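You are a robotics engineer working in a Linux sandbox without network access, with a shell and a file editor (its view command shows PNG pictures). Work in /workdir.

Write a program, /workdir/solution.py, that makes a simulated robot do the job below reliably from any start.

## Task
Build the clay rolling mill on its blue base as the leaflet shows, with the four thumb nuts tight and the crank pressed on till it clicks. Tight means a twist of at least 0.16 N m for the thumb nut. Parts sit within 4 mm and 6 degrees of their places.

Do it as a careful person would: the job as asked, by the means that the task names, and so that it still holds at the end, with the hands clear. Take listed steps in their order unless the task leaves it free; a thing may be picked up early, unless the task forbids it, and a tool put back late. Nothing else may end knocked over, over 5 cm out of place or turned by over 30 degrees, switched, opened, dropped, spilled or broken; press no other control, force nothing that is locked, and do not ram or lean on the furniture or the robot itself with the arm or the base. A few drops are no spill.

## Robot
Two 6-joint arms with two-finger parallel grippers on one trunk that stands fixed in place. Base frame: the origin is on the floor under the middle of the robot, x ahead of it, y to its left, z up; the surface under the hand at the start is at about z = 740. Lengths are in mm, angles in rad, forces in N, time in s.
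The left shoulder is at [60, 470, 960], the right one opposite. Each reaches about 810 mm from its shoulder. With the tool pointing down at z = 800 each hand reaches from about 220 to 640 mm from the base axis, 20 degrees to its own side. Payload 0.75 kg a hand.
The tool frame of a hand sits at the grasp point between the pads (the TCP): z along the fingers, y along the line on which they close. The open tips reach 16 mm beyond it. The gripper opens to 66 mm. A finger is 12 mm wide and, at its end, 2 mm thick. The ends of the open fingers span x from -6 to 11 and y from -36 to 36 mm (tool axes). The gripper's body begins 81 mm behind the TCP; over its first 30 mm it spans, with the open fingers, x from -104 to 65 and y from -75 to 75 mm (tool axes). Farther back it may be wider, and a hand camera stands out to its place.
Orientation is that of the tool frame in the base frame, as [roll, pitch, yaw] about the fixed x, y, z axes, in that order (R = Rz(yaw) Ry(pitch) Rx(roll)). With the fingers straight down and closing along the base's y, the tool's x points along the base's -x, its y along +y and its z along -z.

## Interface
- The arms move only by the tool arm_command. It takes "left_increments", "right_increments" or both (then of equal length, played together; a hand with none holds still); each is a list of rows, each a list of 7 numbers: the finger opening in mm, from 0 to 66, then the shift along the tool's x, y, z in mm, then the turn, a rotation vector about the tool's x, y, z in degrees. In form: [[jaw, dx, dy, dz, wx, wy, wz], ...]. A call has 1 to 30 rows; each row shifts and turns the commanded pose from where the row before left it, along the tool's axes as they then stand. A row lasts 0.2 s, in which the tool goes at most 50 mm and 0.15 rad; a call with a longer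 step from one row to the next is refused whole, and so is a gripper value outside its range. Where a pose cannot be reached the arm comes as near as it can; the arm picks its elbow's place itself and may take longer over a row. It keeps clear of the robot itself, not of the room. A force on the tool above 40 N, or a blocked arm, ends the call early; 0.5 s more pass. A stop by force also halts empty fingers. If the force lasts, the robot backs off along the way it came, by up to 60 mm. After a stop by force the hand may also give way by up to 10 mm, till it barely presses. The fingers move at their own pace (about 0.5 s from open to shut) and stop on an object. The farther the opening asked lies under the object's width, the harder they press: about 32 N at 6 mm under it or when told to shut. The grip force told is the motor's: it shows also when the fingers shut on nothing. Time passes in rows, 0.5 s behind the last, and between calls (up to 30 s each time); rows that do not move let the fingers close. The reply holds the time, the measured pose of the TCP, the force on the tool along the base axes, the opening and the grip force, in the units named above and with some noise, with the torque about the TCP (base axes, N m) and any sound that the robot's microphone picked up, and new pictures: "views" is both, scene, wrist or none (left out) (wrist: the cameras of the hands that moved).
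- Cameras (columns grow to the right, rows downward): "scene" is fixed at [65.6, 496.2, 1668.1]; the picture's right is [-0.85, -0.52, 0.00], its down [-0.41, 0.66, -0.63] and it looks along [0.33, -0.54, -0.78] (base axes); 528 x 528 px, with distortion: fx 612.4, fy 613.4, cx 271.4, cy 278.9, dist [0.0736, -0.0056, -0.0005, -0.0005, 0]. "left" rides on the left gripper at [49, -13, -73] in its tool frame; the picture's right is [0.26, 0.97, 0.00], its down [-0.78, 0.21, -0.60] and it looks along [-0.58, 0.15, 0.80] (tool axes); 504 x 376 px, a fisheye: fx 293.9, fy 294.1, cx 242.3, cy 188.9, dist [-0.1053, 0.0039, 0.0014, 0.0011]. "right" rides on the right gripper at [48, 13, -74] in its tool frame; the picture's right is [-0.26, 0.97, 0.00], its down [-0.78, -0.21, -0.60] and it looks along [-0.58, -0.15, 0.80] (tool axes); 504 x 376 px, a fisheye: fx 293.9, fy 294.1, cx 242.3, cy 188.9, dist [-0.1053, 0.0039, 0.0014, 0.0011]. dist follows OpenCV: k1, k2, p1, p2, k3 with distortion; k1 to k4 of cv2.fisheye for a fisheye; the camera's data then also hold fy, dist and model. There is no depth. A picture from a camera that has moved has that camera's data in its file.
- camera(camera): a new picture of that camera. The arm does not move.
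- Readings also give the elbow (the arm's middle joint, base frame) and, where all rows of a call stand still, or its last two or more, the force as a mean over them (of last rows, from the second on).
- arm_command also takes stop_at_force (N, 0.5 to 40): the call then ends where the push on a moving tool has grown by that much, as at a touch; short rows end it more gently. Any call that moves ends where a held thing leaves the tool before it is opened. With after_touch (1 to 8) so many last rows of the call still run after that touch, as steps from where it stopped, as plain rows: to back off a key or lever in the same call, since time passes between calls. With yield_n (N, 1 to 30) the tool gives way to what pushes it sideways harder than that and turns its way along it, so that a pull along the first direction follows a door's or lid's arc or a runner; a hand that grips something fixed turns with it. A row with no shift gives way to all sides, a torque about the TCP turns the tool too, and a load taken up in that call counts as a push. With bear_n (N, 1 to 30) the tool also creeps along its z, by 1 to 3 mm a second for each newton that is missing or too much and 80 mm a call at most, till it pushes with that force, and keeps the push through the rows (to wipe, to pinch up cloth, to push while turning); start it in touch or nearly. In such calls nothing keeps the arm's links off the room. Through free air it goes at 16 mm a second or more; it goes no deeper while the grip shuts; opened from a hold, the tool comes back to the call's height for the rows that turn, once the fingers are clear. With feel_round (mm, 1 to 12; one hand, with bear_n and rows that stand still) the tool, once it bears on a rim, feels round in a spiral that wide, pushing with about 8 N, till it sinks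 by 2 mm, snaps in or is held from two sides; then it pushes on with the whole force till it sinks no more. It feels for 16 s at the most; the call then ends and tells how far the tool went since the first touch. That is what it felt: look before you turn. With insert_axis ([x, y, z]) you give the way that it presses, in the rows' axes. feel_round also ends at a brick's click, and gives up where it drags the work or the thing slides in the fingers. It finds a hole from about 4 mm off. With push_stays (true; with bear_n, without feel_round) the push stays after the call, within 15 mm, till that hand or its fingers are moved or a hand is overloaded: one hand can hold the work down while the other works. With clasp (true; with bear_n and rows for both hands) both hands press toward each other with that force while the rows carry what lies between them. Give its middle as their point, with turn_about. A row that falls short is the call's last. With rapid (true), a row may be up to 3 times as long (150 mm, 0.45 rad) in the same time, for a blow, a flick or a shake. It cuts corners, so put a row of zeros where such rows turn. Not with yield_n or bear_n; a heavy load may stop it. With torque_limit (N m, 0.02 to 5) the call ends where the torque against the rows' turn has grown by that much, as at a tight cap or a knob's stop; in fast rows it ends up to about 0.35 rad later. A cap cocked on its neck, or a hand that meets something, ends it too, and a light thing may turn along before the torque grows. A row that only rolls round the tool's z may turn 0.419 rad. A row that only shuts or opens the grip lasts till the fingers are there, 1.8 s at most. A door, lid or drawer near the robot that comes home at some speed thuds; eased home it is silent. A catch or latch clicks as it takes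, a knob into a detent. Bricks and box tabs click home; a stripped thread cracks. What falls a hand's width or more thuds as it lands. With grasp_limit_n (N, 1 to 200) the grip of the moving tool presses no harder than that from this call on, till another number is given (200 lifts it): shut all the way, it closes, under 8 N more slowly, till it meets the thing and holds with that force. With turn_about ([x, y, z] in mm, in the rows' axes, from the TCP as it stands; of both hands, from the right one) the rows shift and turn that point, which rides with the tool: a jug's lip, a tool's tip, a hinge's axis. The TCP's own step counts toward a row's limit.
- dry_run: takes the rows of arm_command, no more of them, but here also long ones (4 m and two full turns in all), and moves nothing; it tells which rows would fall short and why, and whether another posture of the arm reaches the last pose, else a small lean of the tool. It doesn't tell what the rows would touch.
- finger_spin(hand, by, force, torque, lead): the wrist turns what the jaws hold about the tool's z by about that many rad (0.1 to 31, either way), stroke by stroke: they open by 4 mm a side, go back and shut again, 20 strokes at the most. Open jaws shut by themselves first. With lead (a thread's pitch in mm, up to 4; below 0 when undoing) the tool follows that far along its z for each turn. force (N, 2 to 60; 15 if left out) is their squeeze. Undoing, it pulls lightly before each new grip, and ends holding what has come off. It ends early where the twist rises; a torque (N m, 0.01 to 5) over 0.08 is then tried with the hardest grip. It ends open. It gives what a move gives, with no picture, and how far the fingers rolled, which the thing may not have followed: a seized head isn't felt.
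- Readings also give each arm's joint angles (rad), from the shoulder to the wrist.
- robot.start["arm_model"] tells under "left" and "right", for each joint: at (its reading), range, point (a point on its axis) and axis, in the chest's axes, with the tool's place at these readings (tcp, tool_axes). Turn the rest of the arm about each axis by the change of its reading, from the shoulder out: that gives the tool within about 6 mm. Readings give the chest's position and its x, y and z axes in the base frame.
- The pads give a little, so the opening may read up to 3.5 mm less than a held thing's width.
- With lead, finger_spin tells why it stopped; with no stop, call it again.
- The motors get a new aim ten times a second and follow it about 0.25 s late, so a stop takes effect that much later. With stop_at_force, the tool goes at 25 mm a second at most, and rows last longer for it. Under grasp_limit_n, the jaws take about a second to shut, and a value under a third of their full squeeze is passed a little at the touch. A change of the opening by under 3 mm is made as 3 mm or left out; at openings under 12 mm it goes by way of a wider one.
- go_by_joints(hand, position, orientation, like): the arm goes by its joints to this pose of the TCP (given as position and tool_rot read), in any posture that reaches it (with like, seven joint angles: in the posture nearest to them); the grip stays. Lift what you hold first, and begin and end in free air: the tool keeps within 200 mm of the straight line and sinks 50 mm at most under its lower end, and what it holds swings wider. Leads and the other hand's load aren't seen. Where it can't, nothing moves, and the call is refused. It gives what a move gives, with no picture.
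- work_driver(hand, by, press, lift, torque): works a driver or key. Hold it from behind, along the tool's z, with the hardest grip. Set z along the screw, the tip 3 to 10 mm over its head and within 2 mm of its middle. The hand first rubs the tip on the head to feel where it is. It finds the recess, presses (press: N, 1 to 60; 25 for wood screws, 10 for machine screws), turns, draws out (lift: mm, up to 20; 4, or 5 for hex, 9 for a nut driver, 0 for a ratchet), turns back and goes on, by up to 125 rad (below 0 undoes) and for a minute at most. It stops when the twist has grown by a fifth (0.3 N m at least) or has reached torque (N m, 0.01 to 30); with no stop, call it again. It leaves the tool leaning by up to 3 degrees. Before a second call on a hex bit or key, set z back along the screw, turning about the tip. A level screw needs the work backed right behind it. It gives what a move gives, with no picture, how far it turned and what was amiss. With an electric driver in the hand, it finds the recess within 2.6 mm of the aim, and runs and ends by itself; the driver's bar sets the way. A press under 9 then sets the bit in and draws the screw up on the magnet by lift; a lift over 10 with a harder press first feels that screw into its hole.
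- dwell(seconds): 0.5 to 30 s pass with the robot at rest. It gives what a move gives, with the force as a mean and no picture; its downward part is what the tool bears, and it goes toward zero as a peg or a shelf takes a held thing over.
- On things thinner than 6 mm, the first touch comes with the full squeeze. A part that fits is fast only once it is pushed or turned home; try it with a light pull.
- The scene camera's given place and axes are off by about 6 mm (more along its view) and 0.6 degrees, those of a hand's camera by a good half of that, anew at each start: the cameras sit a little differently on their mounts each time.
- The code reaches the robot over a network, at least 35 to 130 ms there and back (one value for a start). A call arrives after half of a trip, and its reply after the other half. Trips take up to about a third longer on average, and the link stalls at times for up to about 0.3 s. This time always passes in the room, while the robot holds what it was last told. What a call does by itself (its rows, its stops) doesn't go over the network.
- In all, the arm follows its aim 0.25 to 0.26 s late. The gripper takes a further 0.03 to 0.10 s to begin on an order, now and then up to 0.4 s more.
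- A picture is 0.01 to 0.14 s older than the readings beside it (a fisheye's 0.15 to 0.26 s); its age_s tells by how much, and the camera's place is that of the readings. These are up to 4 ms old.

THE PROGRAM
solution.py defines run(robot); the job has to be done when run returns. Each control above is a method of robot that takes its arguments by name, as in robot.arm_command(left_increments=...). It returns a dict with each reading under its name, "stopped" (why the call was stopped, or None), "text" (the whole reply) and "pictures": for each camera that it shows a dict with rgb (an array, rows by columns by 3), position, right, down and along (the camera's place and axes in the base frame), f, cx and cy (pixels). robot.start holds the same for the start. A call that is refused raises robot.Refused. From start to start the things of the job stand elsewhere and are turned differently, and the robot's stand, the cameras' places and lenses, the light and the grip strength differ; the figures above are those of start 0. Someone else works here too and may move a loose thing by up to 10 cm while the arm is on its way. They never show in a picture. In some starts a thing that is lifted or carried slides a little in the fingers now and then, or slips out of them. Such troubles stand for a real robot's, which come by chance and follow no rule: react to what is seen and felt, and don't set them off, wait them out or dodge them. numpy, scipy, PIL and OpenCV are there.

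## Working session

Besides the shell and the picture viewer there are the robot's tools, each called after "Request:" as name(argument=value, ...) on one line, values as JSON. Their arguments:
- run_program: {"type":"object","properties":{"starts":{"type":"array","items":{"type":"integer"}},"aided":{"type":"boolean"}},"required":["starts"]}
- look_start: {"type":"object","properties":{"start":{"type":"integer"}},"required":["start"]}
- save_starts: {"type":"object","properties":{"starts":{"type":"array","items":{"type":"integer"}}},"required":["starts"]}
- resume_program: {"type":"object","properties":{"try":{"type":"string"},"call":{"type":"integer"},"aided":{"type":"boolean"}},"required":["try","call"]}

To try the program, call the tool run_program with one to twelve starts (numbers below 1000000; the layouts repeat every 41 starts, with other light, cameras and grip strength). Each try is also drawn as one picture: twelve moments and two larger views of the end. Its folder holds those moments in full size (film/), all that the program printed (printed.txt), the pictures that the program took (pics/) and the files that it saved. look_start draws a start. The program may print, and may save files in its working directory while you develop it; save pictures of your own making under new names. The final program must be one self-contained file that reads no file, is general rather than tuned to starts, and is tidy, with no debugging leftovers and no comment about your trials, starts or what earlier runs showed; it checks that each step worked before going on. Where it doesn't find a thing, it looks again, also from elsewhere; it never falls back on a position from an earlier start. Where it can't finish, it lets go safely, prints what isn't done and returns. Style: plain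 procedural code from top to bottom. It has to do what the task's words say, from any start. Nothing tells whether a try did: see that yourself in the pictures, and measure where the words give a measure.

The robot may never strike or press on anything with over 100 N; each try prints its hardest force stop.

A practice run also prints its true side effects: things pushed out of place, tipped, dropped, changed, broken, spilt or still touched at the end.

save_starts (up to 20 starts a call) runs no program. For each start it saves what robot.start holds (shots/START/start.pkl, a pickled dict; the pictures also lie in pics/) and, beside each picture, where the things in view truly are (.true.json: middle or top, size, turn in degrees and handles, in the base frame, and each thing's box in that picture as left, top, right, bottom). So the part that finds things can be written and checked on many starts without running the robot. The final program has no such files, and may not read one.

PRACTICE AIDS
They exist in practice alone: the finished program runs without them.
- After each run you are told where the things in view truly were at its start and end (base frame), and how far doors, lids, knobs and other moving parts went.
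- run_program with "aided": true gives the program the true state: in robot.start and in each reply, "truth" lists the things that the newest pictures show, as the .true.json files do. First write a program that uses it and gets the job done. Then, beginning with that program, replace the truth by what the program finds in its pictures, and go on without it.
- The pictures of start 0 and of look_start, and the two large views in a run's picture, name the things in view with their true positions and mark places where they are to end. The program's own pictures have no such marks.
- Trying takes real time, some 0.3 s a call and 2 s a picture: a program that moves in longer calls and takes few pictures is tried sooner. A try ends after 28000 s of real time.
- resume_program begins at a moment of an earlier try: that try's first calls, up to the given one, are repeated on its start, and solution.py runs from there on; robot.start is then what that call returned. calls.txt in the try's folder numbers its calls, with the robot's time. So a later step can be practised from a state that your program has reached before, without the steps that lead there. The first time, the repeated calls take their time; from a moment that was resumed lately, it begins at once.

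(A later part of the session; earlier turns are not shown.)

```bash
cd /workdir; cat dev/src/a_geom.py dev/src/b_kin.py dev/src/c_move.py dev/src/d_kit.py
```

```text
"""Builds the clay rolling mill from its kit, in the order of the leaflet."""
from contextlib import suppress
from itertools import product
from types import SimpleNamespace as Record

import cv2
import numpy as np
from scipy.spatial.transform import Rotation

TABLE = 740.0
DEG = np.pi / 180
X, Y, Z = np.eye(3)
DOWN = np.diag([-1.0, 1.0, -1.0])
NO_POINTS = np.zeros((0, 3))


class Trouble(Exception):
    """A step did not work."""


class Lost(Trouble):
    """A thing is nowhere to be seen, so that it is of no use to try again."""


# ---------------------------------------------------------------- geometry

def norm(v):
    return float(np.linalg.norm(v))


def unit(v):
    return np.asarray(v, float) / (norm(v) + 1e-12)


def turn(v):
    return cv2.Rodrigues(np.array(v, float))[0]


def turn_vector(R):
    return cv2.Rodrigues(np.array(R, float))[0].ravel()


def frame(R=np.eye(3), p=(0, 0, 0)):
    T = np.eye(4)
    T[:3, :3], T[:3, 3] = R, p
    return T


def shift(p):
    return frame(p=p)


def spin(v, about=(0, 0, 0)):
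    R = turn(v)
    return frame(R, about - R @ about)


def inverse(T):
    return frame(T[:3, :3].T, -T[:3, :3].T @ T[:3, 3])


def apply(T, P):
    return np.asarray(P, float) @ T[:3, :3].T + T[:3, 3]


def from_step(v):
    return frame(turn(v[3:]), v[:3])


def to_step(T):
    """Shift and turn vector of a frame; exact also for very small turns."""
    R = T[:3, :3]
    w = np.array([R[2, 1] - R[1, 2], R[0, 2] - R[2, 0], R[1, 0] - R[0, 1]]) / 2
    return np.r_[T[:3, 3], w if np.trace(R) > 2.9999 else turn_vector(R)]


def apart(A, B):
    """Distance in mm and angle in degrees between two frames."""
    step = to_step(inverse(A) @ B)
    return norm(step[:3]), norm(step[3:]) / DEG


def between(A, B, share):
    return A @ from_step(share * to_step(inverse(A) @ B))


def heading(T):
    return np.arctan2(T[1, 0], T[0, 0])


def pointing(p, yaw=0.0, lean=0.0):
    """Tool frame at p whose fingers lean from straight down toward the bearing yaw."""
    return frame(turn(Z * yaw * DEG) @ turn(-Y * lean * DEG) @ DOWN, p)


# ---------------------------------------------------------------- arm kinematics

JOINT_LOW = np.array([-2.9, -1.55, 0.12, -3.03, 0.08, -3.03])
JOINT_HIGH = np.array([2.9, 1.412, 2.8, 3.03, 2.18, 3.03])
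# Spread of an arm's own errors: joint zeros, sag under weight, stand, tool, link lengths, and a passing rest.
ARM_SPREAD = np.r_[np.array([1.5, 1.4, 1.5, 3.5, 1.8, 2.8, 0.5, 0.7, 2, 2]) * DEG, [4] * 3, [0.7 * DEG] * 2,
                   [2.5] * 3, [0.7 * DEG] * 2, [2] * 2, [0.5] * 3, [0.15 * DEG] * 3]


def make_arm(start, name):
    model = start["arm_model"][name]
    shoulder, elbow, wrist = (np.array(model["point"][j]) for j in (1, 3, 5))
    arm = Record(name=name, kind=None, grey=np.full(3, 130.0), knows_grey=False, knows_base=False, slopes=None,
                 side=1 if name == "left" else -1, jaw=66.0, held=None, way=np.zeros(6),
                 shoulder=shoulder + start["chest position"], errors=np.zeros(len(ARM_SPREAD)),
                 links=np.array([norm(elbow - shoulder), norm(wrist - elbow), norm(model["tcp"] - wrist)]))
    take_readings(arm, start)
    arm.command = arm.sent = arm.faded_at = arm.read
    return arm


def take_readings(arm, reply):
    a, b, c = reply[arm.name + "_tool_rot"]
    arm.read = frame(turn(Z * c) @ turn(Y * b) @ turn(X * a), reply[arm.name + "_position"])
    arm.joints = joints_of(arm, arm.read)
    arm.gap, arm.posture = reply[arm.name + "_finger_gap"], list(reply[arm.name + "_joint angles"])


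def reach(arm, T):
    """Distance from the shoulder to the wrist."""
    return norm(T[:3, 3] - arm.links[2] * T[:3, 2] - arm.shoulder)


def joints_of(arm, T):
    upper, lower, hand = arm.links
    w = T[:3, 3] - hand * T[:3, 2] - arm.shoulder
    bend = np.arccos(np.clip((w @ w - upper ** 2 - lower ** 2) / (2 * upper * lower), -1, 1))
    tilt = np.arctan2(np.hypot(w[0], w[1]), w[2]) - np.arctan2(lower * np.sin(bend), upper + lower * np.cos(bend))
    waist = np.arctan2(w[1], w[0])
    R = (turn(Z * waist) @ turn(Y * (tilt + bend))).T @ T[:3, :3]
    return np.array([waist, tilt, bend, np.arctan2(R[1, 2], R[0, 2]), np.arccos(np.clip(R[2, 2], -1, 1)),
                     np.arctan2(R[2, 1], -R[2, 0])])


def chain(q, links):
    """Joint axes, points on them, and the tool frame, all from the shoulder."""
    R, p, axes, points = np.eye(3), np.zeros(3), [], []
    for axis, angle, length in zip((Z, Y, Y, Z, Y, Z), q, (0, links[0], links[1], 0, 0, links[2])):
        axes.append(R @ axis)
        points.append(p)
        R = R @ turn(axis * angle)
        p = p + R[:, 2] * length
    return np.array(axes), np.array(points), frame(R, p)


def pose_of(arm, q):
    """The tool's pose as the motors reckon it."""
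    return shift(arm.shoulder) @ chain(q, arm.links)[2]


def moments(q, links):
    """How hard the arm's weight pulls on each joint, in a unit of its own."""
    axes, points, T = chain(q, links)
    centres = np.array([points[2] / 2, (points[2] + points[4]) / 2, T[:3, 3] - 110 * T[:3, 2]])
    masses = 0.008, 0.007, 0.009
    levers = np.array([masses[first:] @ (centres[first:] - p) for p, first in zip(points, (0, 0, 1, 2, 2, 2))])
    return levers[:, 0] * axes[:, 1] - levers[:, 1] * axes[:, 0]


def true_pose(arm, q=None, errors=None):
    """The tool's pose with the errors that the pictures have shown so far."""
    q = arm.joints if q is None else q
    e = arm.errors if errors is None else errors
    T = chain(q + e[:6] + np.r_[0, e[6:10], 0] * moments(q, arm.links), arm.links + np.r_[e[20:22], 0])[2]
    return frame(turn([e[13], e[14], 0]), arm.shoulder + e[10:13]) @ T @ from_step(np.r_[e[15:20], 0] + e[22:])


def joints_for(arm, T):
    """The joint readings at which the tool truly stands at T."""
    goal = T
    for _ in range(5):
        q = joints_of(arm, goal)
        goal = pose_of(arm, q) @ inverse(true_pose(arm, q)) @ T
    return joints_of(arm, goal)


# ---------------------------------------------------------------- moving the soft arms

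STIFFNESS = np.array([2850, 4100, 5000, 1260, 3300, 200]) / DEG  # N mm per rad


def friction(arm, q):
    """By how much friction lets each joint trail its aim."""
    return ([0.14, 0.64, 0.33, 0.15, 0.23, 0.21] + np.abs(moments(q, arm.links)) * [0, 0.08, 0.05, 0.2, 0.1, 0]) * DEG


def aim_for(arm, q, way=0):
    """The aim that holds the joints at q against the arm's weight and, if they are going this way, against friction."""
    return q - moments(q, arm.links) * [0, 0.197, 0.115, 0.55, 0.33, 0] * DEG + way * friction(arm, q)


def rows_for(arm, aims):
    rows = []
    for q in aims:
        T = pose_of(arm, np.clip(q, JOINT_LOW, JOINT_HIGH))
        step = to_step(inverse(arm.command) @ T)
        pieces = int(max(norm(step[:3]) / 48, norm(step[3:]) / 0.145)) + 1
        for k in range(pieces):
            part = between(arm.command, T, 1 / (pieces - k))
            step = to_step(inverse(arm.command) @ part)
            rows.append([float(v) for v in np.r_[arm.jaw, step[:3], step[3:] / DEG]])
            arm.command = part
    return rows


def note_reply(job, reply):
    for arm in job.arms:
        take_readings(arm, reply)
    job.reply = reply
    job.clicked |= any(sound in str(reply.get("heard")) for sound in ("snap", "click"))


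def near_width(arm, width):
    return -4.5 < arm.gap - width < 2.5


def realign(job, arm):
    """Sets the arm's aim anew where it stands. Rows are relative: one that fell short would tell on all others."""
    T = pose_of(arm, np.clip(aim_for(arm, arm.joints), JOINT_LOW, JOINT_HIGH))
    with suppress(job.robot.Refused):
        job.robot.go_by_joints(hand=arm.name, position=T[:3, 3].tolist(), like=arm.posture,
                               orientation=Rotation.from_matrix(T[:3, :3]).as_euler("xyz").tolist())
        arm.command, arm.sent, arm.way = T, T, np.zeros(6)


def send(job, moves, **options):
    """Sends rows for one arm or both. Tells whether they ran to their end."""
    try:
        note_reply(job, job.robot.arm_command(**{arm.name + "_increments": rows for arm, rows in moves}, **options))
    except job.robot.Refused as refusal:
        for arm, _ in moves:
            arm.command = arm.sent
        raise Trouble(f"a move was refused: {refusal}")
    fell_short = "out of reach" in job.reply["text"]
    for arm, _ in moves:
        if job.reply["stopped"]:
            arm.command, arm.way = arm.read, np.zeros(6)
        if fell_short or job.reply["stopped"] and "torque_limit" not in options:
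            realign(job, arm)
        arm.sent = arm.command
        if arm.held is not None and arm.jaw == 0 and arm.gap < arm.width - 4.5:
            thing, job.fallen = arm.held, arm.held.kind
            forget(job, thing)
            arm.held = None
            raise Trouble(f"the {thing.kind.name} slipped out of the fingers")
    return not job.reply["stopped"] and not fell_short


def play(job, moves, **options):
    """Plays joint aims for one arm or both. Tells whether they ran to their end."""
    moves = [(arm, rows_for(arm, aims)) for arm, aims in moves]
    count = max(len(rows) for _, rows in moves)
    for arm, rows in moves:
        rows += [[arm.jaw, 0, 0, 0, 0, 0, 0]] * (count - len(rows))
    return all(send(job, [(arm, rows[k:k + 30]) for arm, rows in moves], **options) for k in range(0, count, 30))


def aims_along(arm, path):
    """Aims that lead each joint by its friction, so that the arm itself keeps to the path."""
    aims, last = [], arm.joints
    for q in path:
        arm.way = np.where(np.abs(q - last) > 0.02 * DEG, np.sign(q - last), arm.way)
        aims.append(aim_for(arm, q, arm.way))
        last = q
    return aims


def paced(arm, path, pace):
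    """Takes points from a joint path, pace mm apart, with a soft start and end."""
    path = np.array([arm.joints, *path])
    poses = [pose_of(arm, q) for q in path]
    steps = [apart(a, b) for a, b in zip(poses, poses[1:])]
    way = np.r_[0, np.cumsum([max(mm / pace, degrees / min(7.5, pace / 3), 1e-6) for mm, degrees in steps])]
    count = int(way[-1]) + (3 if way[-1] > 1.5 else 1)
    speed = np.minimum(np.minimum(np.arange(count), np.arange(count)[::-1]) * 0.35 + 0.35, 1)
    marks = np.cumsum(speed) / speed.sum() * way[-1]
    return np.array([np.interp(marks, way, path[:, j]) for j in range(6)]).T


def joints_along(arm, poses):
    """Joint readings for these poses. A wrist joint that would pass its end stays there."""
    return list(np.clip(np.unwrap([joints_for(arm, T) for T in poses], axis=0), JOINT_LOW, JOINT_HIGH))


def straight(arm, A, B):
    count = int(max(apart(A, B)[0] / 12, apart(A, B)[1] / 4)) + 1
    return joints_along(arm, [between(A, B, k / count) for k in range(count + 1)])[1:]


def follow(job, arm, path, pace=35.0):
    return play(job, [(arm, aims_along(arm, paced(arm, path, pace)))])


def glide(job, arm, T, pace=15.0):
    """Moves the tool on a straight line to its true pose T."""
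    return follow(job, arm, straight(arm, true_pose(arm), T), pace)


def rest(job, arm, **options):
    return play(job, [(arm, [joints_of(arm, arm.command)])], **options)


def ease(job, arm):
    """Takes the strain off the joints where they stand, so that they do not creep on."""
    arm.way = np.zeros(6)
    play(job, [(arm, [aim_for(arm, arm.joints)])])


def grip(job, arm, opening, **options):
    arm.jaw = float(np.clip(opening, 0, 66))
    rest(job, arm, **options)


def roll(job, arm, to, step=0.4, **options):
    """Turns the last joint alone, to this angle. Tells whether it got there."""
    angle = to - joints_of(arm, arm.command)[5]
    count = int(abs(angle) / step) + 1
    arm.command = arm.command @ spin(Z * angle)
    return send(job, [(arm, [[arm.jaw, 0, 0, 0, 0, 0, float(angle / count / DEG)]] * count)], **options)


def correction(arm, T, point, slack):
    """The joint step that best brings the tool to T, judged at a point of the tool."""
    now = true_pose(arm)
    axes, points, _ = chain(arm.joints, arm.links)
    at = apply(now, point)
    J = np.c_[np.cross(axes, at - arm.shoulder - points), axes].T
    miss = np.r_[apply(T, point) - at, turn_vector(T[:3, :3] @ now[:3, :3].T)]
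    weight = 1 / np.r_[slack, [0.5 * DEG] * 3]
    A = J * weight[:, None]
    freedom = np.array([2, 0.2, 0.4, 0.15, 0.15, 0.5]) * DEG
    return np.linalg.solve(A.T @ A + np.diag(freedom ** -2), A.T @ (weight * miss)), miss


def nudge(job, arm, step, stuck=0):
    """Moves the joints by a small step. One that turns round, or that is stuck, has its friction to overcome first."""
    step = step * min(1, 6 * DEG / (np.abs(step).max() + 1e-9))
    active = np.abs(step) > np.array([0.03, 0.12, 0.07, 0.12, 0.12, 0.15]) * DEG
    way = np.where(active, np.sign(step), arm.way)
    turning_round = np.abs(way - arm.way) * [0.6, 0.88, 0.5, 0.6, 0.5, 0.6]
    share = np.where(way != arm.way, turning_round, stuck * np.array([0, 0.2, 0, 0, 0, 0]))
    arm.way, step = way, active * (0.9 * step + way * share * friction(arm, arm.joints))
    return play(job, [(arm, [joints_of(arm, arm.command) + step])])


def settle(job, arm, T, within=0.6, point=(0, 0, 0), slack=(0.4, 0.4, 1.0), tries=8):
    """Corrects the aim from the readings till the tool stands at T in free air. Tells by how much it is still off."""
    stuck = 0
    for left in range(tries, -1, -1):
        step, miss = correction(arm, T, point, slack)
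        near = norm(miss[:3] / slack) * min(slack) < within and norm(miss[3:]) < (0.5 + 0.5 * within) * DEG
        before = arm.joints
        if near or left == 0 or not nudge(job, arm, step, stuck):
            return norm(miss[:3])
        stuck = np.sign(step) * (arm.joints - before) < 0.1 * DEG


def push(job, arm, T, point, force):
    """Aims beyond T, for each joint by as much as it gives way when that point of the tool bears this force."""
    q = joints_for(arm, T)
    axes, points, tool = chain(q, arm.links)
    give = np.cross(axes, apply(tool, point) - points) @ force / STIFFNESS
    arm.way = np.sign(give)
    return play(job, [(arm, [aim_for(arm, q, arm.way * [1, 0, 0, 1, 1, 1]) + give] * 2)])


# ---------------------------------------------------------------- the kit's shapes

def box(x, y, z, colour=None):
    low, high = np.array([x, y, z], float).T
    return Record(form="box", a=low, b=high, colour=colour)


def rod(a, b, r, colour=None):
    return Record(form="rod", a=np.array(a, float), b=np.array(b, float), r=r, colour=colour)


def across(n):
    u = unit(np.cross(n, X if abs(n[0]) < 0.8 else Y))
    return u, np.cross(n, u)


def line(a, b, gap=3.0):
    """Points on an edge, each with the edge's direction."""
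    a, b = np.array(a, float), np.array(b, float)
    count = max(2, round(norm(b - a) / gap))
    return np.c_[a + (np.arange(count)[:, None] + 0.5) / count * (b - a), np.tile(unit(b - a), (count, 1))]


def ring(centre, n, r, gap=3.0):
    u, v = across(n)
    angle = np.linspace(0, 2 * np.pi, max(12, int(6.3 * r / gap)), endpoint=False)[:, None]
    return np.c_[centre + r * (np.cos(angle) * u + np.sin(angle) * v), np.cos(angle) * v - np.sin(angle) * u]


def edges_of(solid):
    if solid.form == "rod":
        return np.vstack([ring(end, unit(solid.b - solid.a), solid.r) for end in (solid.a, solid.b)])
    corners = [np.where(high, solid.b, solid.a) for high in product((0, 1), repeat=3)]
    return np.vstack([line(corners[k], corners[k | bit]) for k in range(8) for bit in (1, 2, 4) if not k & bit])


def skin_of(solid, gap=5.0):
    """Points on the faces of a solid."""
    if solid.form == "rod":
        n = unit(solid.b - solid.a)
        rings = [ring(c, n, solid.r, gap) for c in line(solid.a, solid.b, gap)[:, :3]]
        rings += [ring(c, n, 0.7 * solid.r, gap) for c in (solid.a, solid.b)]
        return np.vstack(rings)[:, :3]
    marks = [line(X * a, X * b, gap)[:, 0] for a, b in zip(solid.a, solid.b)]
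    return np.array([p for k in range(3) for p in product(*marks[:k], (solid.a[k], solid.b[k]), *marks[k + 1:])])


def distance(solids, P):
    """Distance of each point from the nearest of the solids; below zero inside."""
    nearest = np.full(len(P), 1e3)
    for s in solids:
        if s.form == "box":
            out = np.maximum(s.a - P, P - s.b)
        else:
            n, Q = unit(s.b - s.a), P - (s.a + s.b) / 2
            out = np.c_[np.abs(Q @ n) - norm(s.b - s.a) / 2, np.linalg.norm(Q - np.outer(Q @ n, n), axis=1) - s.r]
        nearest = np.minimum(nearest, np.linalg.norm(np.maximum(out, 0), axis=1) + np.minimum(out.max(1), 0))
    return nearest


def make_kind(name, count, solids, marks=(), lies=0.0, period=np.pi):
    """marks: edges of holes; lies: height of its origin when at rest; period: turn after which it looks alike."""
    kind = Record(name=name, count=count, solids=solids, lies=lies, period=period, twin=None)
    kind.rims = [edges_of(s)[:, :3] for s in solids]
    kind.edges = np.vstack([edges_of(s) for s in solids] + list(marks))
    skins = [skin_of(s) for s in solids]
    kind.skin = np.vstack(skins)
    kind.paint = np.concatenate([[s.colour or ""] * len(p) for s, p in zip(solids, skins)])
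    kind.cloud = np.vstack(kind.rims + skins)
    kind.middle = (kind.cloud.min(0) + kind.cloud.max(0)) / 2
    kind.radius = np.linalg.norm(kind.cloud - kind.middle, axis=1).max()
    kind.colour = solids[0].colour
    return kind


PLATE, STUD_TOP, STUD_X, STUD_Y, POCKET_X = 16.0, 126.0, 27.0, 66.2, 45.0
PAIR = (-1, 1)


def make_block(name, height, colour, groove=None):
    """groove: the height of the groove for a roller's journal, if only the top or the bottom has one."""
    holes = [ring(np.array([s * STUD_X, 0, height]), Z, 4.8, 2) for s in PAIR]
    kind = make_kind(name, 2, [box((-39, 39), (-10, 10), (0.9, height), colour)], holes)
    if groove is not None:
        inward = np.sign(height / 2 - groove)
        strips = [([(y, groove) for y in (-4, 0, 4)], -inward * Z)]
        strips += [([(s * 10, groove + inward * z) for z in (1.5, 2.2, 3)], s * Y) for s in PAIR]
        kind.strips = [(np.array([(x, y, z) for y, z in rows for x in range(-8, 9)]), n) for rows, n in strips]
        kind.twin = spin(X * np.pi, Z * height / 2)
    return kind


def make_roller(name, journal, colour):
    solids = [rod((0, -54.5, 0), (0, 54.5, 0), 16, colour), rod((0, 0.6 - journal, 0), (0, 77.4, 0), 4.9)]
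    return make_kind(name, 1, solids, lies=22.0, period=np.pi if journal == 78 else 2 * np.pi)


POCKET = [(-10.6, -30.7), (10.6, -30.7), (10.6, 30.7), (-10.6, 30.7)]
BASE = make_kind("base", 1, [box((-75, 75), (-90, 90), (3, PLATE), "blue")] + [
    rod((s * STUD_X, t * STUD_Y, PLATE), (s * STUD_X, t * STUD_Y, STUD_TOP - 3), 3.8) for s in PAIR for t in PAIR], [
    line((s * POCKET_X + a[0], a[1], PLATE), (s * POCKET_X + b[0], b[1], PLATE))
    for s in PAIR for a, b in zip(POCKET, POCKET[1:] + POCKET)])
BEARING = make_block("bearing block", 30, "black", groove=30)
SPACER = make_block("spacer", 37, "red")
CAP = make_block("cap", 30, "yellow", groove=0)
IDLER = make_roller("idle roller", 78, "white")
DRIVER = make_roller("drive roller", 98, "green")
DRIVER.twin = spin(Z * np.pi)
LONG_END = Record(edges=np.zeros((0, 6)), solids=[rod(Y * -83, Y * -96, 4.8)])
BOARD = make_kind("feed board", 2, [
    box((-26, 26), (-52, 52), (49, 54), "wood"), box((-9.5, 9.5), (-29.5, 29.5), (0, 49), "wood"),
    box((-26, 26), (-52, -44.3), (54, 70), "wood"), box((-26, 26), (44.3, 52), (54, 70), "wood")])
NUT = make_kind("thumb nut", 4, [rod(Z * 6.5, Z * 17.8, 12.5, "yellow"), rod(Z * 0.9, Z * 6.5, 8.3, "yellow")],
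                [ring(Z * 17.8, Z, 4, 2)], period=0.1)
CRANK = make_kind("crank", 1, [
    rod((45.5, -24.5, 0), (45.5, -52.5, 0), 10.2, "orange"), rod((0, -0.4, 0), (0, -16, 0), 10.8, "black"),
    box((-9.5, 55), (-23.6, -16.3), (-9.3, 9.3), "black")], [ring(np.zeros(3), Y, 5.5, 2)], lies=11.0, period=2 * np.pi)
KINDS = [BASE, BOARD, DRIVER, IDLER, SPACER, CAP, CRANK, BEARING, NUT]
# The wooden rest is placed from the rollers that lie on it.
REST = make_kind("roller rest", 1, [box((-57, 57), (-36, 36), (0, 6), "wood"),
                                    *(box((-55, 55), y, (6, 12), "wood") for y in ((-36, -25), (25, 36)))])

# One finger, from its pad outward, as two convex pieces.
FINGER = [np.array([(9.5, -0.5, 17.5), (-2, -0.5, 17.5), (9.5, 2.5, 17.5), (-28, 6, -56), (-28, 24, -56),
                    (19, 0, -38), (20.5, 26, -38)]),
          np.array([(x, y, z) for y in (3.5, 25.5) for x, z in (
              (19, -36), (24.5, -39.5), (27, -46), (26.5, -53), (23, -75), (-28, -75), (-28, -55))])]
```

```bash
cd /workdir; cat dev/src/f_plan.py dev/src/g_order.py
```

```text
# ---------------------------------------------------------------- planning grips and paths

EASY_REACH, FULL_REACH, TRUNK = 530.0, 594.0, 160.0
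JOINT_MARGIN = np.array([0.3, 0.022, 0.07, 0.13, 0.17, 0.05])
HAND = [box((-28, 28), (-77, 77), (-125, -81)), box((-32, 32), (-32, 32), (-235, -125)),
        box((-106, -28), (-25, 25), (-140, -87)), box((28, 66), (-26, 26), (-100, -70)),
        box((-28, -8), (-35, 35), (-81, -72)), box((8, 28), (-35, 35), (-81, -72))]
HAND_CORNERS = np.vstack([list(product(*zip(s.a, s.b))) for s in HAND])
# Fingers that come in askew turn a part into line as they close. These are such tilts and turns, each with its cost.
STRAIGHT = [(0, 0, 0)]
ROUGH = sorted((abs(a) / 5 + abs(b) / 4, a * DEG, b * DEG)
               for a, b in product((0, 12, -12, 24, -24), (0, 22, -22, 42, -42)))
ASKEW = [tilt for tilt in ROUGH if abs(tilt[2]) < 30 * DEG]


def make_holds(points, width, leans, closes_along_x=False, tilts=STRAIGHT):
    """Ways to hold a thing, as tool frames in its own frame, with the lean about the closing line."""
    base = pointing((0, 0, 0), 90.0 * closes_along_x)
    return [Record(tool=shift(p) @ base @ spin(-Y * lean * DEG), width=width, lean=lean, tilts=tilts,
                   cost=cost + abs(lean) / 20 + (lean / 35) ** 2) for p, cost in points for lean in leans]


def equip_kinds():
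    """Gives each kind its holds, and the turns that leave it alike."""
    leans, half_turn = (0, 10, -10, 20, -20, 30, -30, 40, -40, 50), [np.eye(4), spin(Z * np.pi)]
    for kind in KINDS:
        kind.alike = half_turn
    for kind in (BEARING, SPACER, CAP):
        top = kind.solids[0].b[2]
        points = [((x, 0, top + up), abs(x) / 8 + abs(up + 4) / 12)
                  for x, up in ((0, -4), (0, 1), (-15, -2), (15, -2), (-30, -2))]
        kind.holds = make_holds(points, 20, leans, tilts=ASKEW)
    for kind in (IDLER, DRIVER):
        points = [((0, 0, 8), 0), ((0, 0, 12), 1), ((0, -14, 11), 1.5), ((0, 14, 11), 1.5)]
        kind.holds = make_holds(points, 32, leans, True)
        kind.holds += [Record(**{**vars(h), "tool": spin(Z * np.pi) @ h.tool}) for h in kind.holds]
        kind.alike = [spin(Y * a * DEG) for a in (0, 12, -12, 24, -24)]
    IDLER.alike = IDLER.alike + [spin(Z * np.pi) @ S for S in IDLER.alike]
    BOARD.holds = make_holds([((0, y, 65.5), abs(y) / 20) for y in (0, -25, 25)], 52, leans, True)
    BOARD.holds += make_holds([((0, s * 48.2, 70), 2.5) for s in PAIR], 52, leans, True)
    BOARD.holds += make_holds([((x, s * 48.2, 74), 3 + abs(x) / 8) for s in PAIR for x in (0, -17, 17)], 7.7, leans)
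    NUT.holds = make_holds([((0, 0, 20.5), 0)], 25, (0,))
    for lean in (10, 20, 30, 38, 46, 53):
        NUT.holds += make_holds([(apply(pointing(Z * 12, 0, lean), (-3.5, 0, -9 - lean / 20)), 0)], 25, (lean,))
    for lean in (48, 50, 52):
        NUT.holds += make_holds([(apply(pointing(Z * 14.5, 0, lean), (-3.5, 0, -15)), 4)], 25, (lean,))
    NUT.alike = [spin(Z * a * DEG) for a in range(0, 360, 15)]
    CRANK.holds = []
    for lean, side in product((-30, -20, -10, 0, 10), PAIR):
        tip = pointing((21 + 0.12 * lean, -20, 2), 90 - 90 * side, side * lean)
        CRANK.holds += [Record(tool=tip @ shift((-3.8, 0, -17)), width=7.5, lean=lean, tilts=STRAIGHT,
                               cost=2 - 2 * side + (lean + 30) / 7)]
    CRANK.alike = [np.eye(4)]


def hand_corners(T, gap):
    return apply(T, np.vstack([[(x, s * (gap / 2 + 2), 17) for x in (-2, 9) for s in PAIR], HAND_CORNERS]))


def over_table(corners):
    return min(corners[:4, 2].min() - TABLE + 2, corners[4:, 2].min() - TABLE - 8)


def add_stance(kind, turned, then, pinches):
    """Adds a way of lying toppled, turned by these degrees, with the stance that follows on the way up.

    A pinch is a point for the pads' middle, the bearing toward which the fingers lean, and the width there.
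    """
    def suits(stance, hold):
        lying = shift(Z * TABLE) @ stance.pose
        return max(over_table(hand_corners(lying @ S @ hold.tool, hold.width)) for S in kind.alike) > 2

    T = spin(np.multiply(turned, DEG))
    stance = Record(pose=shift(-Z * apply(T, kind.cloud)[:, 2].min()) @ T, period=2 * np.pi, then=then, holds=[])
    for (p, bearing, width), lean in product(pinches, (1, -1, 20, -20, 30, -30, 40, -40, 50, -50, 60, -60)):
        p = apply(stance.pose, p)
        tool = pointing(p, bearing + 180 * (lean < 0), lean) @ shift((-3.5, 0, -9))
        face = max(np.vstack([T[:3, :3].T, -T[:3, :3].T]), key=lambda n: n @ tool[:3, 1])
        tool = spin(np.cross(tool[:3, 1], face), p) @ tool
        tool[2, 3] += max(0, 2.5 - hand_corners(tool, width)[:4, 2].min())
        hold = Record(tool=inverse(stance.pose) @ tool, width=width, lean=lean, tilts=STRAIGHT, cost=abs(lean) / 40)
        stance.holds += [hold] * bool(suits(stance, hold))
    stance.onward = [hold for hold in stance.holds if hold.width == pinches[0][2] and suits(then, hold)]
    kind.stances.append(stance)
    return stance


def equip_stances():
    """Gives each kind the ways in which it can lie, first the one in which it is laid out."""
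    for kind in KINDS[1:]:
        kind.stances = [Record(pose=shift(Z * z), period=kind.period, then=None, holds=kind.holds, onward=kind.holds)
                        for z in ((kind.lies, 16) if kind in (IDLER, DRIVER) else (kind.lies,))]
        kind.standing = kind.stances[-1]
    for kind in (BEARING, SPACER, CAP):
        top = kind.solids[0].b[2]
        end = add_stance(kind, (0, 90, 0), kind.standing, [((-24, 0, top - 9), 180, 20), ((-24, 0, top / 2), 90, top)])
        add_stance(kind, (90, 0, 0), end, [((-14, 2, top / 2), 0, top), ((14, 2, top / 2), 180, top)])
        if kind is not SPACER:
            add_stance(kind, (180, 0, 0), end, [((-24, 0, 9), 0, 20)])
    add_stance(BOARD, (0, 71.4, 0), BOARD.standing,
               [*(((-15, s * 48.2, 65.5), 180, 7.7) for s in PAIR), *(((-16, s * 47, 59.5), 90, 21) for s in PAIR)])
    end = add_stance(BOARD, (65.3, 0, 0), BOARD.standing,
                     [((0, 48.2, 60), 90, 52), ((0, 20, 55), 90, 52), ((0, 47, 59.5), 0, 21)])
    add_stance(BOARD, (180, 0, 0), end, [((0, 18, 14), 90, 19)])
    side = add_stance(NUT, (0, 90, 0), NUT.standing, [(Z * 12, 180, 25), (Z * 9, 90, 17)])
    add_stance(NUT, (0, 53, 0), NUT.standing, [(Z * 12, 180, 25)])
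    add_stance(NUT, (0, 180, 0), side, [(Z * 12, 180, 25)])


equip_kinds()
equip_stances()


def strain(arm, T, grace=0.0):
    """How awkward a pose is for an arm; infinite where it cannot get there."""
    far = reach(arm, T)
    if far > FULL_REACH + 2 * grace:
        return np.inf
    q = joints_of(arm, T)
    if far > FULL_REACH - 12 or q[1] > JOINT_HIGH[1] - 0.08:
        q = joints_for(arm, T)
    room = (np.minimum(q - JOINT_LOW, JOINT_HIGH - q) - JOINT_MARGIN).min()
    return np.inf if room < 0 else (max(0, far - EASY_REACH) / 28) ** 2 + max(0, 1 - room / 0.3) * 2 + abs(q[5]) / 4


def cloud_of(things):
    return np.vstack([NO_POINTS] + [apply(place_of(t), t.kind.cloud) for t in things])


def obstacles(job, *leave_out):
    return cloud_of([t for t in job.things if not any(t is o for o in leave_out) and not in_hand(t)])


def in_hand(thing):
    return thing.carrier is not None and thing.carrier.kind is None


def hand_distance(Q, gap):
    """Distance of points, given in the tool frame, from the hand."""
    x, y, back = Q[:, 0] - 3, np.abs(Q[:, 1]) - gap / 2, 17 - Q[:, 2]
    width = np.maximum(-x - np.minimum(5 + 0.36 * back, 31), x - np.minimum(6.5 + 0.27 * back, 24))
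    out = np.c_[0.95 * width, np.maximum(-y, 0.92 * (y - np.minimum(2.2 + 0.43 * back, 26))), np.abs(back - 49) - 49]
    finger = np.linalg.norm(np.maximum(out, 0), axis=1) + np.minimum(out.max(1), 0)
    return np.minimum(finger, distance(HAND, Q))


def clearance(job, T, gap, cloud, load=None):
    """How far the hand at T, and the thing that it holds, keep from table, trunk, leaflet and the points."""
    corners = hand_corners(T, gap)
    low, high = corners.min(0) - 30, corners.max(0) + 30
    room = min(over_table(corners), corners[:, 0].min() - TRUNK + 10)
    facing = corners[np.abs(corners[:, 1] - job.leaflet[1]) < 230]
    if len(facing):
        room = min(room, (job.leaflet[0] + 0.3 * (facing[:, 2] - TABLE) - facing[:, 0]).min())
    near = cloud[((cloud > low) & (cloud < high)).all(1)]
    if len(near):
        room = min(room, hand_distance(apply(inverse(T), near), gap).min())
    if load is not None:
        carried = T @ load.pose
        near = cloud[np.linalg.norm(cloud - apply(carried, load.kind.middle), axis=1) < load.kind.radius + 30]
        room = min(room, apply(carried, load.kind.cloud)[:, 2].min() - TABLE,
                   distance(load.kind.solids, apply(inverse(carried), near)).min(initial=30))
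    return room


def crowding(room):
    return np.inf if room < 1.0 else 2 * max(0, 1 - room / 5) ** 2


def backed(T, by):
    return T @ shift(-Z * by)


def way_to_take(job, arm, kind, T, hold, cloud, rough=False):
    """The best tool pose for taking a thing at T with this hold."""
    best = Record(cost=np.inf)
    for extra, sideways, round_about in ROUGH if rough else hold.tilts:
        if extra >= best.cost:
            break
        tilt = sideways * np.cross(hold.tool[:3, 1], T[2, :3]) + round_about * T[2, :3]
        tools = [(spin(tilt, apply(S @ hold.tool, 10 * Z)) @ S @ hold.tool, S) for S in kind.alike]
        options = [(strain(arm, T @ tool) + extra + norm(S[:2, 2]), tool, S) for tool, S in tools]
        for cost, tool, S in sorted(options, key=lambda o: o[0]):
            for rank, spare in enumerate((17, 28, 38) if extra else (14, 9)):
                if cost + rank < best.cost and joints_of(arm, backed(T @ tool, 65))[2] < JOINT_HIGH[2] - 0.03:
                    jaw = min(66, hold.width + spare)
                    room = min(clearance(job, backed(T @ tool, by), jaw, cloud) for by in (0, 20, 45))
                    total = cost + rank + crowding(room)
                    if total < best.cost:
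                        best = Record(cost=total, arm=arm, hold=hold, jaw=jaw, tool=tool, held=inverse(S @ hold.tool))
    return best


def way_to_put(job, arm, goals, tool, width, cloud, drops=(0,), rise=25, grace=0.0):
    """The best of the goal poses for a thing that is held with the tool at `tool` in its frame."""
    best = Record(cost=np.inf)
    options = [(strain(arm, shift(Z * rise) @ T @ tool, grace) + extra, T) for T, extra in goals]
    for cost, T in sorted(options, key=lambda o: o[0]):
        for drop in drops:
            if cost + drop / 8 < best.cost:
                room = grace + min(clearance(job, shift(Z * up) @ T @ tool, width + 4, cloud)
                                   for up in (drop, drop + rise / 2))
                if cost + drop / 8 + crowding(room) < best.cost:
                    best = Record(cost=cost + drop / 8 + crowding(room), goal=T, drop=drop)
    return best


def alike_goals(kind, T):
    return [(T @ S, norm(S[:2, 2])) for S in kind.alike]


def way_to_fit(job, arm, seat, site, tool, width, cloud, grace=0.0):
    """The best way of bringing a held thing to its seat on a mill at `site`."""
    kind, T = seat.kind, site @ seat.pose
    lean = np.arccos(min(1, -tool[2, 2])) / DEG
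    if kind is NUT and lean > 5 or kind is BOARD and width < 20:
        return Record(cost=np.inf)
    if kind is CRANK:
        # With its arm raised and the fingers leaning toward the gap between the nuts, there is most room for them.
        raised = (11.5 if tool[0, 0] < 0 else 15) * DEG - np.arctan2(tool[0, 2], -tool[2, 2])
        goals = [(shift(-8 * T[:3, 1]) @ T @ spin(-Y * raised), 0)]
        way = way_to_put(job, arm, goals, tool, width, cloud, grace=grace + 4, rise=0)
        return Record(cost=way.cost, goal=T @ spin(-Y * raised), drop=0)
    drops = (0, 4, 8, 12, 15) if kind in (BEARING, SPACER, CAP) else (0,)
    rise = 20 if kind is NUT else 0.6 * (TABLE + STUD_TOP - T[2, 3])
    return way_to_put(job, arm, alike_goals(kind, T), tool, width, cloud, drops, rise, grace)


def fitting_holds(job, seat, site, cloud):
    """The holds with which an arm could bring a part to this seat, best first."""
    ways = [(hold.cost + way_to_fit(job, arm, seat, site, hold.tool, hold.width, cloud).cost, arm, hold)
            for arm in job.arms for hold in seat.kind.holds if abs(hold.lean) <= (20 if seat.entry > 20 else 30)]
    if min(w[0] for w in ways) == np.inf:
        raise Trouble(f"no hand reaches the place of the {seat.kind.name}")
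    return sorted((w for w in ways if w[0] < np.inf), key=lambda w: w[0])


def direct_way(job, kind, T, fitting, cloud):
    """The best way of taking a thing at T that also suits its seat."""
    best = Record(cost=np.inf)
    cloud = np.vstack([cloud, apply(T, kind.cloud)])
    for cost, arm, hold in fitting:
        if cost < best.cost:
            way = way_to_take(job, arm, kind, T, hold, cloud)
            way.cost += cost
            best = way if way.cost < best.cost else best
    return best


def find_bounds(job):
    """The table's near edge and the foot of the leaflet, from the map of the bare table."""
    rows = np.unique(GRID[:, 0])
    strips = [(GRID[:, 0] == row) & (np.abs(GRID[:, 1] - spot(job.base)[1]) < 170) for row in rows]
    bare = np.array([job.bare[strip].sum() / max(1, job.watched[strip].sum()) for strip in strips]) > 0.6
    behind = rows[~bare & (rows > spot(job.base)[0] + 130)]
    job.edge = rows[bare].min() - 5
    job.leaflet = behind.min(initial=rows[-1]) - 5, spot(job.base)[1]


def bare_table(job):
    """A map of how far each place is from anything but the bare table."""
    bare = (job.bare >= 1) & (job.bare >= 0.6 * job.watched)
    bare = cv2.morphologyEx(np.pad(bare.reshape(65, -1), 1).astype(np.uint8), cv2.MORPH_CLOSE, np.ones((3, 3)))
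    bare[[0, -1]], bare[:, [0, -1]] = 0, 0
    return 10 * cv2.distanceTransform(bare, cv2.DIST_L2, 5)[1:-1, 1:-1].ravel() - 5


def grid_index(P):
    cell = np.clip(np.round((P[:, :2] - GRID[0, :2]) / 10).astype(int), 0, (64, 120))
    return cell[:, 0] * 121 + cell[:, 1]


def free_table(job, cloud):
    """A map of how far each place is from all these points and from the edges of the bare table."""
    free = np.ones(len(GRID), np.uint8)
    free[grid_index(cloud)] = 0
    return np.minimum(10 * cv2.distanceTransform(free.reshape(65, -1), cv2.DIST_L2, 5).ravel() - 5, bare_table(job))


def ways_to_take(job, thing, holds, *leave_out, rough=False):
    """The best way of taking a thing for each arm and each lean."""
    cloud, T = obstacles(job, *leave_out), place_of(thing)
    ways = [way_to_take(job, arm, thing.kind, T, hold, cloud, rough) for arm in job.arms for hold in holds]
    best = {}
    for way in sorted((w for w in ways if w.cost < np.inf), key=lambda w: w.cost + w.hold.cost):
        best.setdefault((way.arm.name, way.hold.lean), way)
    return list(best.values())


def way_round(job, thing, takes, stance, onward, keep_clear, later):
    """One of the takes, and a free place for the thing in this stance where an onward hold takes it among `later`."""
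    kind, cloud = thing.kind, obstacles(job, thing)
    free, options = free_table(job, np.vstack([cloud, keep_clear])), []
    places = (free > 22) & (np.round(GRID[:, :2] / 10) % 2 == 0).all(1) & (np.abs(GRID[:, 1]) < 470)
    for p, yaw in product(GRID[places] if takes else (), np.arange(0, stance.period, 30 * DEG)):
        T = frame(turn(Z * yaw), p) @ stance.pose
        room = free[grid_index(apply(T, kind.cloud[::9]))].min()
        second = min(c + least_strain(arm, kind, T, hold) for c, arm, hold in onward[:4]) if room >= 14 else np.inf
        if second < np.inf:
            extra = 3 * max(0, 1 - room / 35) + norm(p - spot(thing)) / 300
            options += [(w.cost + w.hold.cost + least_strain(w.arm, kind, T, w.hold) + second + extra, extra, w, T)
                        for w in takes[:8]]
    best = Record(cost=np.inf)
    for bound, extra, way, T in sorted(options, key=lambda o: o[0])[:400]:
        if bound >= best.cost - 0.5:
            break
        put = way_to_put(job, way.arm, alike_goals(kind, T), way.hold.tool, way.hold.width + 6, cloud)
        if put.cost < np.inf:
            cost = way.cost + way.hold.cost + put.cost + extra + direct_way(job, kind, T, onward[:6], later).cost
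            best = Record(cost=cost, thing=thing, take=way, goal=put.goal) if cost < best.cost else best
    return best


def least_strain(arm, kind, T, hold):
    if norm(T[:3, 3] - arm.shoulder) > FULL_REACH + 60 + 3 * abs(hold.lean):
        return np.inf
    return min(strain(arm, T @ S @ hold.tool) for S in kind.alike[::1 + (kind is NUT)])


def within_reach(arm, T, limit=FULL_REACH):
    wrist = T[:3, 3] - arm.links[2] * T[:3, 2] - arm.shoulder
    allowed = np.sqrt(max(0, limit ** 2 - wrist[2] ** 2))
    return shift(-unit(wrist * [1, 1, 0]) * max(0, norm(wrist[:2]) - allowed)) @ T


def column(arm, T, heights):
    """Joint readings at these heights over T: plumb above it as far as the arm reaches."""
    limit = max(FULL_REACH, reach(arm, T))
    return joints_along(arm, [T] + [within_reach(arm, shift(Z * (z - T[2, 3])) @ T, limit) for z in heights])[1:]


def path_to(job, arm, T):
    """A joint path to T that rises as far as needed to pass over everything. A load is kept as low as that allows."""
    def room(q):
        return clearance(job, true_pose(arm, q), arm.jaw, cloud, arm.held)

    here, cloud, last = true_pose(arm), obstacles(job), joints_for(arm, T)
    mm, angle, direct = apart(here, T)[0], np.abs(last - arm.joints).max(), straight(arm, here, T)
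    if angle < 0.5 and mm < 120 and min(map(room, direct)) > min(12, room(arm.joints) - 0.5, room(last) - 0.5):
        return direct
    floor = (max if arm.held is None else min)(here[2, 3], T[2, 3])
    heights, count = np.arange(floor, max(floor, 1000) + 15, 15), int(max(mm / 12, angle / 0.06)) + 2
    levels = np.linspace(column(arm, here, heights), column(arm, T, heights), count, axis=1)
    needed = np.array([next((k + 1 for k in reversed(range(len(heights) - 1)) if room(levels[k, j]) < 15), 0)
                       for j in range(count)])
    needed[[0, -1]] = np.maximum(needed[[0, -1]], (np.array([here[2, 3], T[2, 3]]) - floor) // 15)
    steps = np.arange(count)
    chosen = (needed - 2 * np.maximum(0, np.abs(steps - steps[:, None]) - 2)).max(1).clip(0, len(heights) - 1)
    up, down = (column(arm, end, np.linspace(end[2, 3], heights[chosen[k]], 12)) for end, k in ((here, 0), (T, -1)))
    return up + list(levels[chosen, steps]) + down[::-1]


# ---------------------------------------------------------------- planning the build

def make_seat(kind, p, entry, out=Z):
    """entry: how far from its seat, in the direction `out`, a part first meets what guides it there."""
    return Record(kind=kind, pose=shift(p), entry=entry, out=out, part=None, fitting=None,
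                  doubtful=False, tight=False, done=False)


def make_seats():
    """The parts' places on the base, in the order of the leaflet."""
    def blocks(kind, z):
        return [make_seat(kind, (0, s * STUD_Y, z), STUD_TOP - z) for s in (1, -1)]

    return [*blocks(BEARING, PLATE), make_seat(IDLER, (0, 0, 46), 16),
            *(make_seat(BOARD, (s * POCKET_X, 0, 8), 8) for s in (1, -1)),
            *blocks(SPACER, 46), make_seat(DRIVER, (0, 0, 83), 16), *blocks(CAP, 83),
            *(make_seat(NUT, (t * STUD_X, s * STUD_Y, 113), 13) for s in (1, -1) for t in (1, -1)),
            make_seat(CRANK, (0, -81, 83), 17, -Y)]


def wanted(job, kind):
    return sum(seat.kind is kind and seat.part is None for seat in job.seats)


def loose(job, kind):
    """The parts of a kind that still lie on the table, from left to right."""
    return sorted([t for t in of_kind(job, kind) if t.carrier is None][:wanted(job, kind)], key=lambda t: -spot(t)[1])


def all_there(job, kind):
    return len(loose(job, kind)) == wanted(job, kind)


def pairs(job):
    """Each empty seat with the loose part that is meant for it."""
    waiting = {kind.name: loose(job, kind) for kind in KINDS}
    return [(seat, waiting[seat.kind.name].pop(0))
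            for seat in job.seats if seat.part is None and waiting[seat.kind.name]]


def mill_cloud(job, T, seat):
    """The mill on a base at T, as it stands when a seat's turn comes."""
    earlier = job.seats[:[s is seat for s in job.seats].index(True)]
    return apply(T, np.vstack([BASE.cloud] + [apply(s.pose, s.kind.cloud) for s in earlier]))


def along(route):
    return [between(A, B, share) for A, B in zip(route, route[1:]) for share in np.linspace(0, 1, 9)]


def swept(route):
    """Points of the table that the base's plate passes over."""
    plate = np.array(list(product(np.linspace(-75, 75, 17), np.linspace(-90, 90, 19), [0])))
    return np.vstack([apply(T, plate) for T in along(route)])


def in_lane(thing, route):
    """Whether the base would come too near to a thing on its route."""
    P = apply(place_of(thing), thing.kind.cloud[::3])
    P[:, 2] = np.maximum(TABLE, P[:, 2] - 20)
    gaps = [distance(BASE.solids[:1], apply(inverse(T), P)).min() for T in along(route)]
    return min(gaps) < min(9, gaps[0] - 1)


def awkwardness(job, T):
    """How far the arms have to stretch to the studs and pockets of a base at T."""
    tools = [pointing(apply(T, (s * STUD_X, t * STUD_Y, STUD_TOP + 30))) for s in PAIR for t in PAIR]
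    tools.append(pointing(apply(T, (POCKET_X - 25, 0, 80))))
    return sum((max(0, min(reach(arm, tool) for arm in job.arms) - EASY_REACH) / 28) ** 2 for tool in tools)


def route_for_base(job):
    """Poses through which the base can slide to where the arms reach all of it easily."""
    here, options = upright(job.base), []
    nearest = min(max(job.edge + 82, 335), here[0, 3])
    for x, y in product(nearest + np.array([0, 10, 20]), range(-50, 51, 10)):
        goal = shift((x, y, TABLE))
        for route in ([here, goal], [here, shift((x, here[1, 3], TABLE)), goal]):
            kinds = [t.kind for t in job.things if t is not job.base and t.carrier is None and in_lane(t, route)]
            effort = sum(100 if kind in (REST, IDLER, DRIVER) else 1 for kind in kinds) + 0.3 * len(route)
            options.append((awkwardness(job, goal) + apart(here, goal)[0] / 80 + effort, route))
    return min(options, key=lambda o: o[0])[1]


def stud_hold(job, arm, route):
    """The best pose of the tool, in the base's frame, for drawing it by the near stud on the arm's side."""
    others, best = obstacles(job, job.base), (np.inf, None)
    for height, yaw, lean in product((55, 70, 85), (30, 45, 60, 75), (15, 22, 29, 36, 43)):
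        tool = pointing((-STUD_X, arm.side * STUD_Y, height), -arm.side * yaw, lean)
        cost = max(strain(arm, T @ tool) for T in route) + height / 20
        if cost < best[0] and (arm.side * apply(tool, HAND_CORNERS)[:, 1]).min() > 12:
            room = min(clearance(job, backed(T @ tool, by), 26, np.vstack([others, apply(T, BASE.cloud)]))
                       for T in (route[0], between(*route[:2], 0.5), *route[1:]) for by in (0, 20, 40))
            if cost + crowding(room - 2) < best[0]:
                best = cost + crowding(room - 2), tool
    return best[1]


def fitters_of(fitting):
    """The arms that can fit a part without much trouble."""
    return list({arm.name: arm for cost, arm, _ in fitting if cost < fitting[0][0] + 4}.values())


def for_arms(arms, holds):
    return sorted(((hold.cost, arm, hold) for arm in arms for hold in holds), key=lambda h: h[0])


def way_aside(job, thing, keep_clear, rough=False):
    """A way of moving a thing, as it lies, to any place where the hands can go on with it."""
    stance = stance_of(thing)
    stance = stance if stance.then else thing.kind.standing
    takes = ways_to_take(job, thing, stance.holds, rough=rough)
    return way_round(job, thing, takes, stance, for_arms(job.arms, stance.onward), keep_clear, obstacles(job, thing))


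def way_to_free(job, thing, keep_clear):
    """A way of moving aside a neighbour that keeps the hands from a thing; else the thing itself, taken askew."""
    for other in sorted(job.things, key=lambda t: norm(spot(t) - spot(thing)))[1:5]:
        if other.carrier is None and other.kind not in (BASE, REST, IDLER, DRIVER):
            for freed in ways_to_take(job, thing, stance_of(thing).holds, other)[:1]:
                tool = place_of(thing) @ freed.tool
                hand = apply(tool, np.array(list(product((-20, 20, 60), range(-70, 71, 20), range(-150, 20, 10)))))
                way = way_aside(job, other, np.vstack([keep_clear, hand]))
                if way.cost < np.inf:
                    return way
    return way_aside(job, thing, keep_clear, rough=True)


def way_to_raise(job, thing, keep_clear):
    """A way of turning a thing that has fallen over onto its next side; else a step toward that."""
    stance = stance_of(thing)
    way = way_round(job, thing, ways_to_take(job, thing, stance.onward), stance.then,
                    for_arms(job.arms, stance.then.onward), keep_clear, obstacles(job, thing))
    if way.cost == np.inf:
        way = way_aside(job, thing, keep_clear)
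    return way if way.cost < np.inf else way_to_free(job, thing, keep_clear)


def next_move(job, thing, fitting, mill, keep_clear):
    """Where to set a part down so that it can be fitted to the mill; else a step toward that."""
    if stance_of(thing).then:
        return way_to_raise(job, thing, keep_clear)
    kind, takes, fitters = thing.kind, ways_to_take(job, thing, thing.kind.holds), fitters_of(fitting)
    if not takes:
        return way_to_free(job, thing, keep_clear)
    later = np.vstack([obstacles(job, thing, job.base), mill])
    way = way_round(job, thing, takes, kind.standing, fitting, keep_clear, later)
    if way.cost == np.inf and not any(w.arm is arm for w in takes for arm in fitters):
        onward = for_arms(fitters, kind.holds)
        way = way_round(job, thing, takes, kind.standing, onward, NO_POINTS, obstacles(job, thing))
    return way_aside(job, thing, keep_clear) if way.cost == np.inf and len(keep_clear) else way


def next_clearing(job, route):
    """The way of moving the next part that has to go before the base is drawn along its route."""
    for seat, thing in sorted(pairs(job), key=lambda pair: abs(spot(pair[1])[1] - route[-1][1, 3]) + spot(pair[1])[0]):
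        mill = mill_cloud(job, route[-1], seat)
        seat.fitting = seat.fitting or fitting_holds(job, seat, route[-1], mill)
        holds, cloud = for_arms(fitters_of(seat.fitting), thing.kind.holds), np.vstack([obstacles(job, job.base), mill])
        if thing.kind not in (IDLER, DRIVER) and thing.moves < 3 and (
                in_lane(thing, route) or direct_way(job, thing.kind, place_of(thing), holds, cloud).cost == np.inf):
            way = next_move(job, thing, seat.fitting, mill, swept(route))
            if way.cost < np.inf:
                return way
    return None
```

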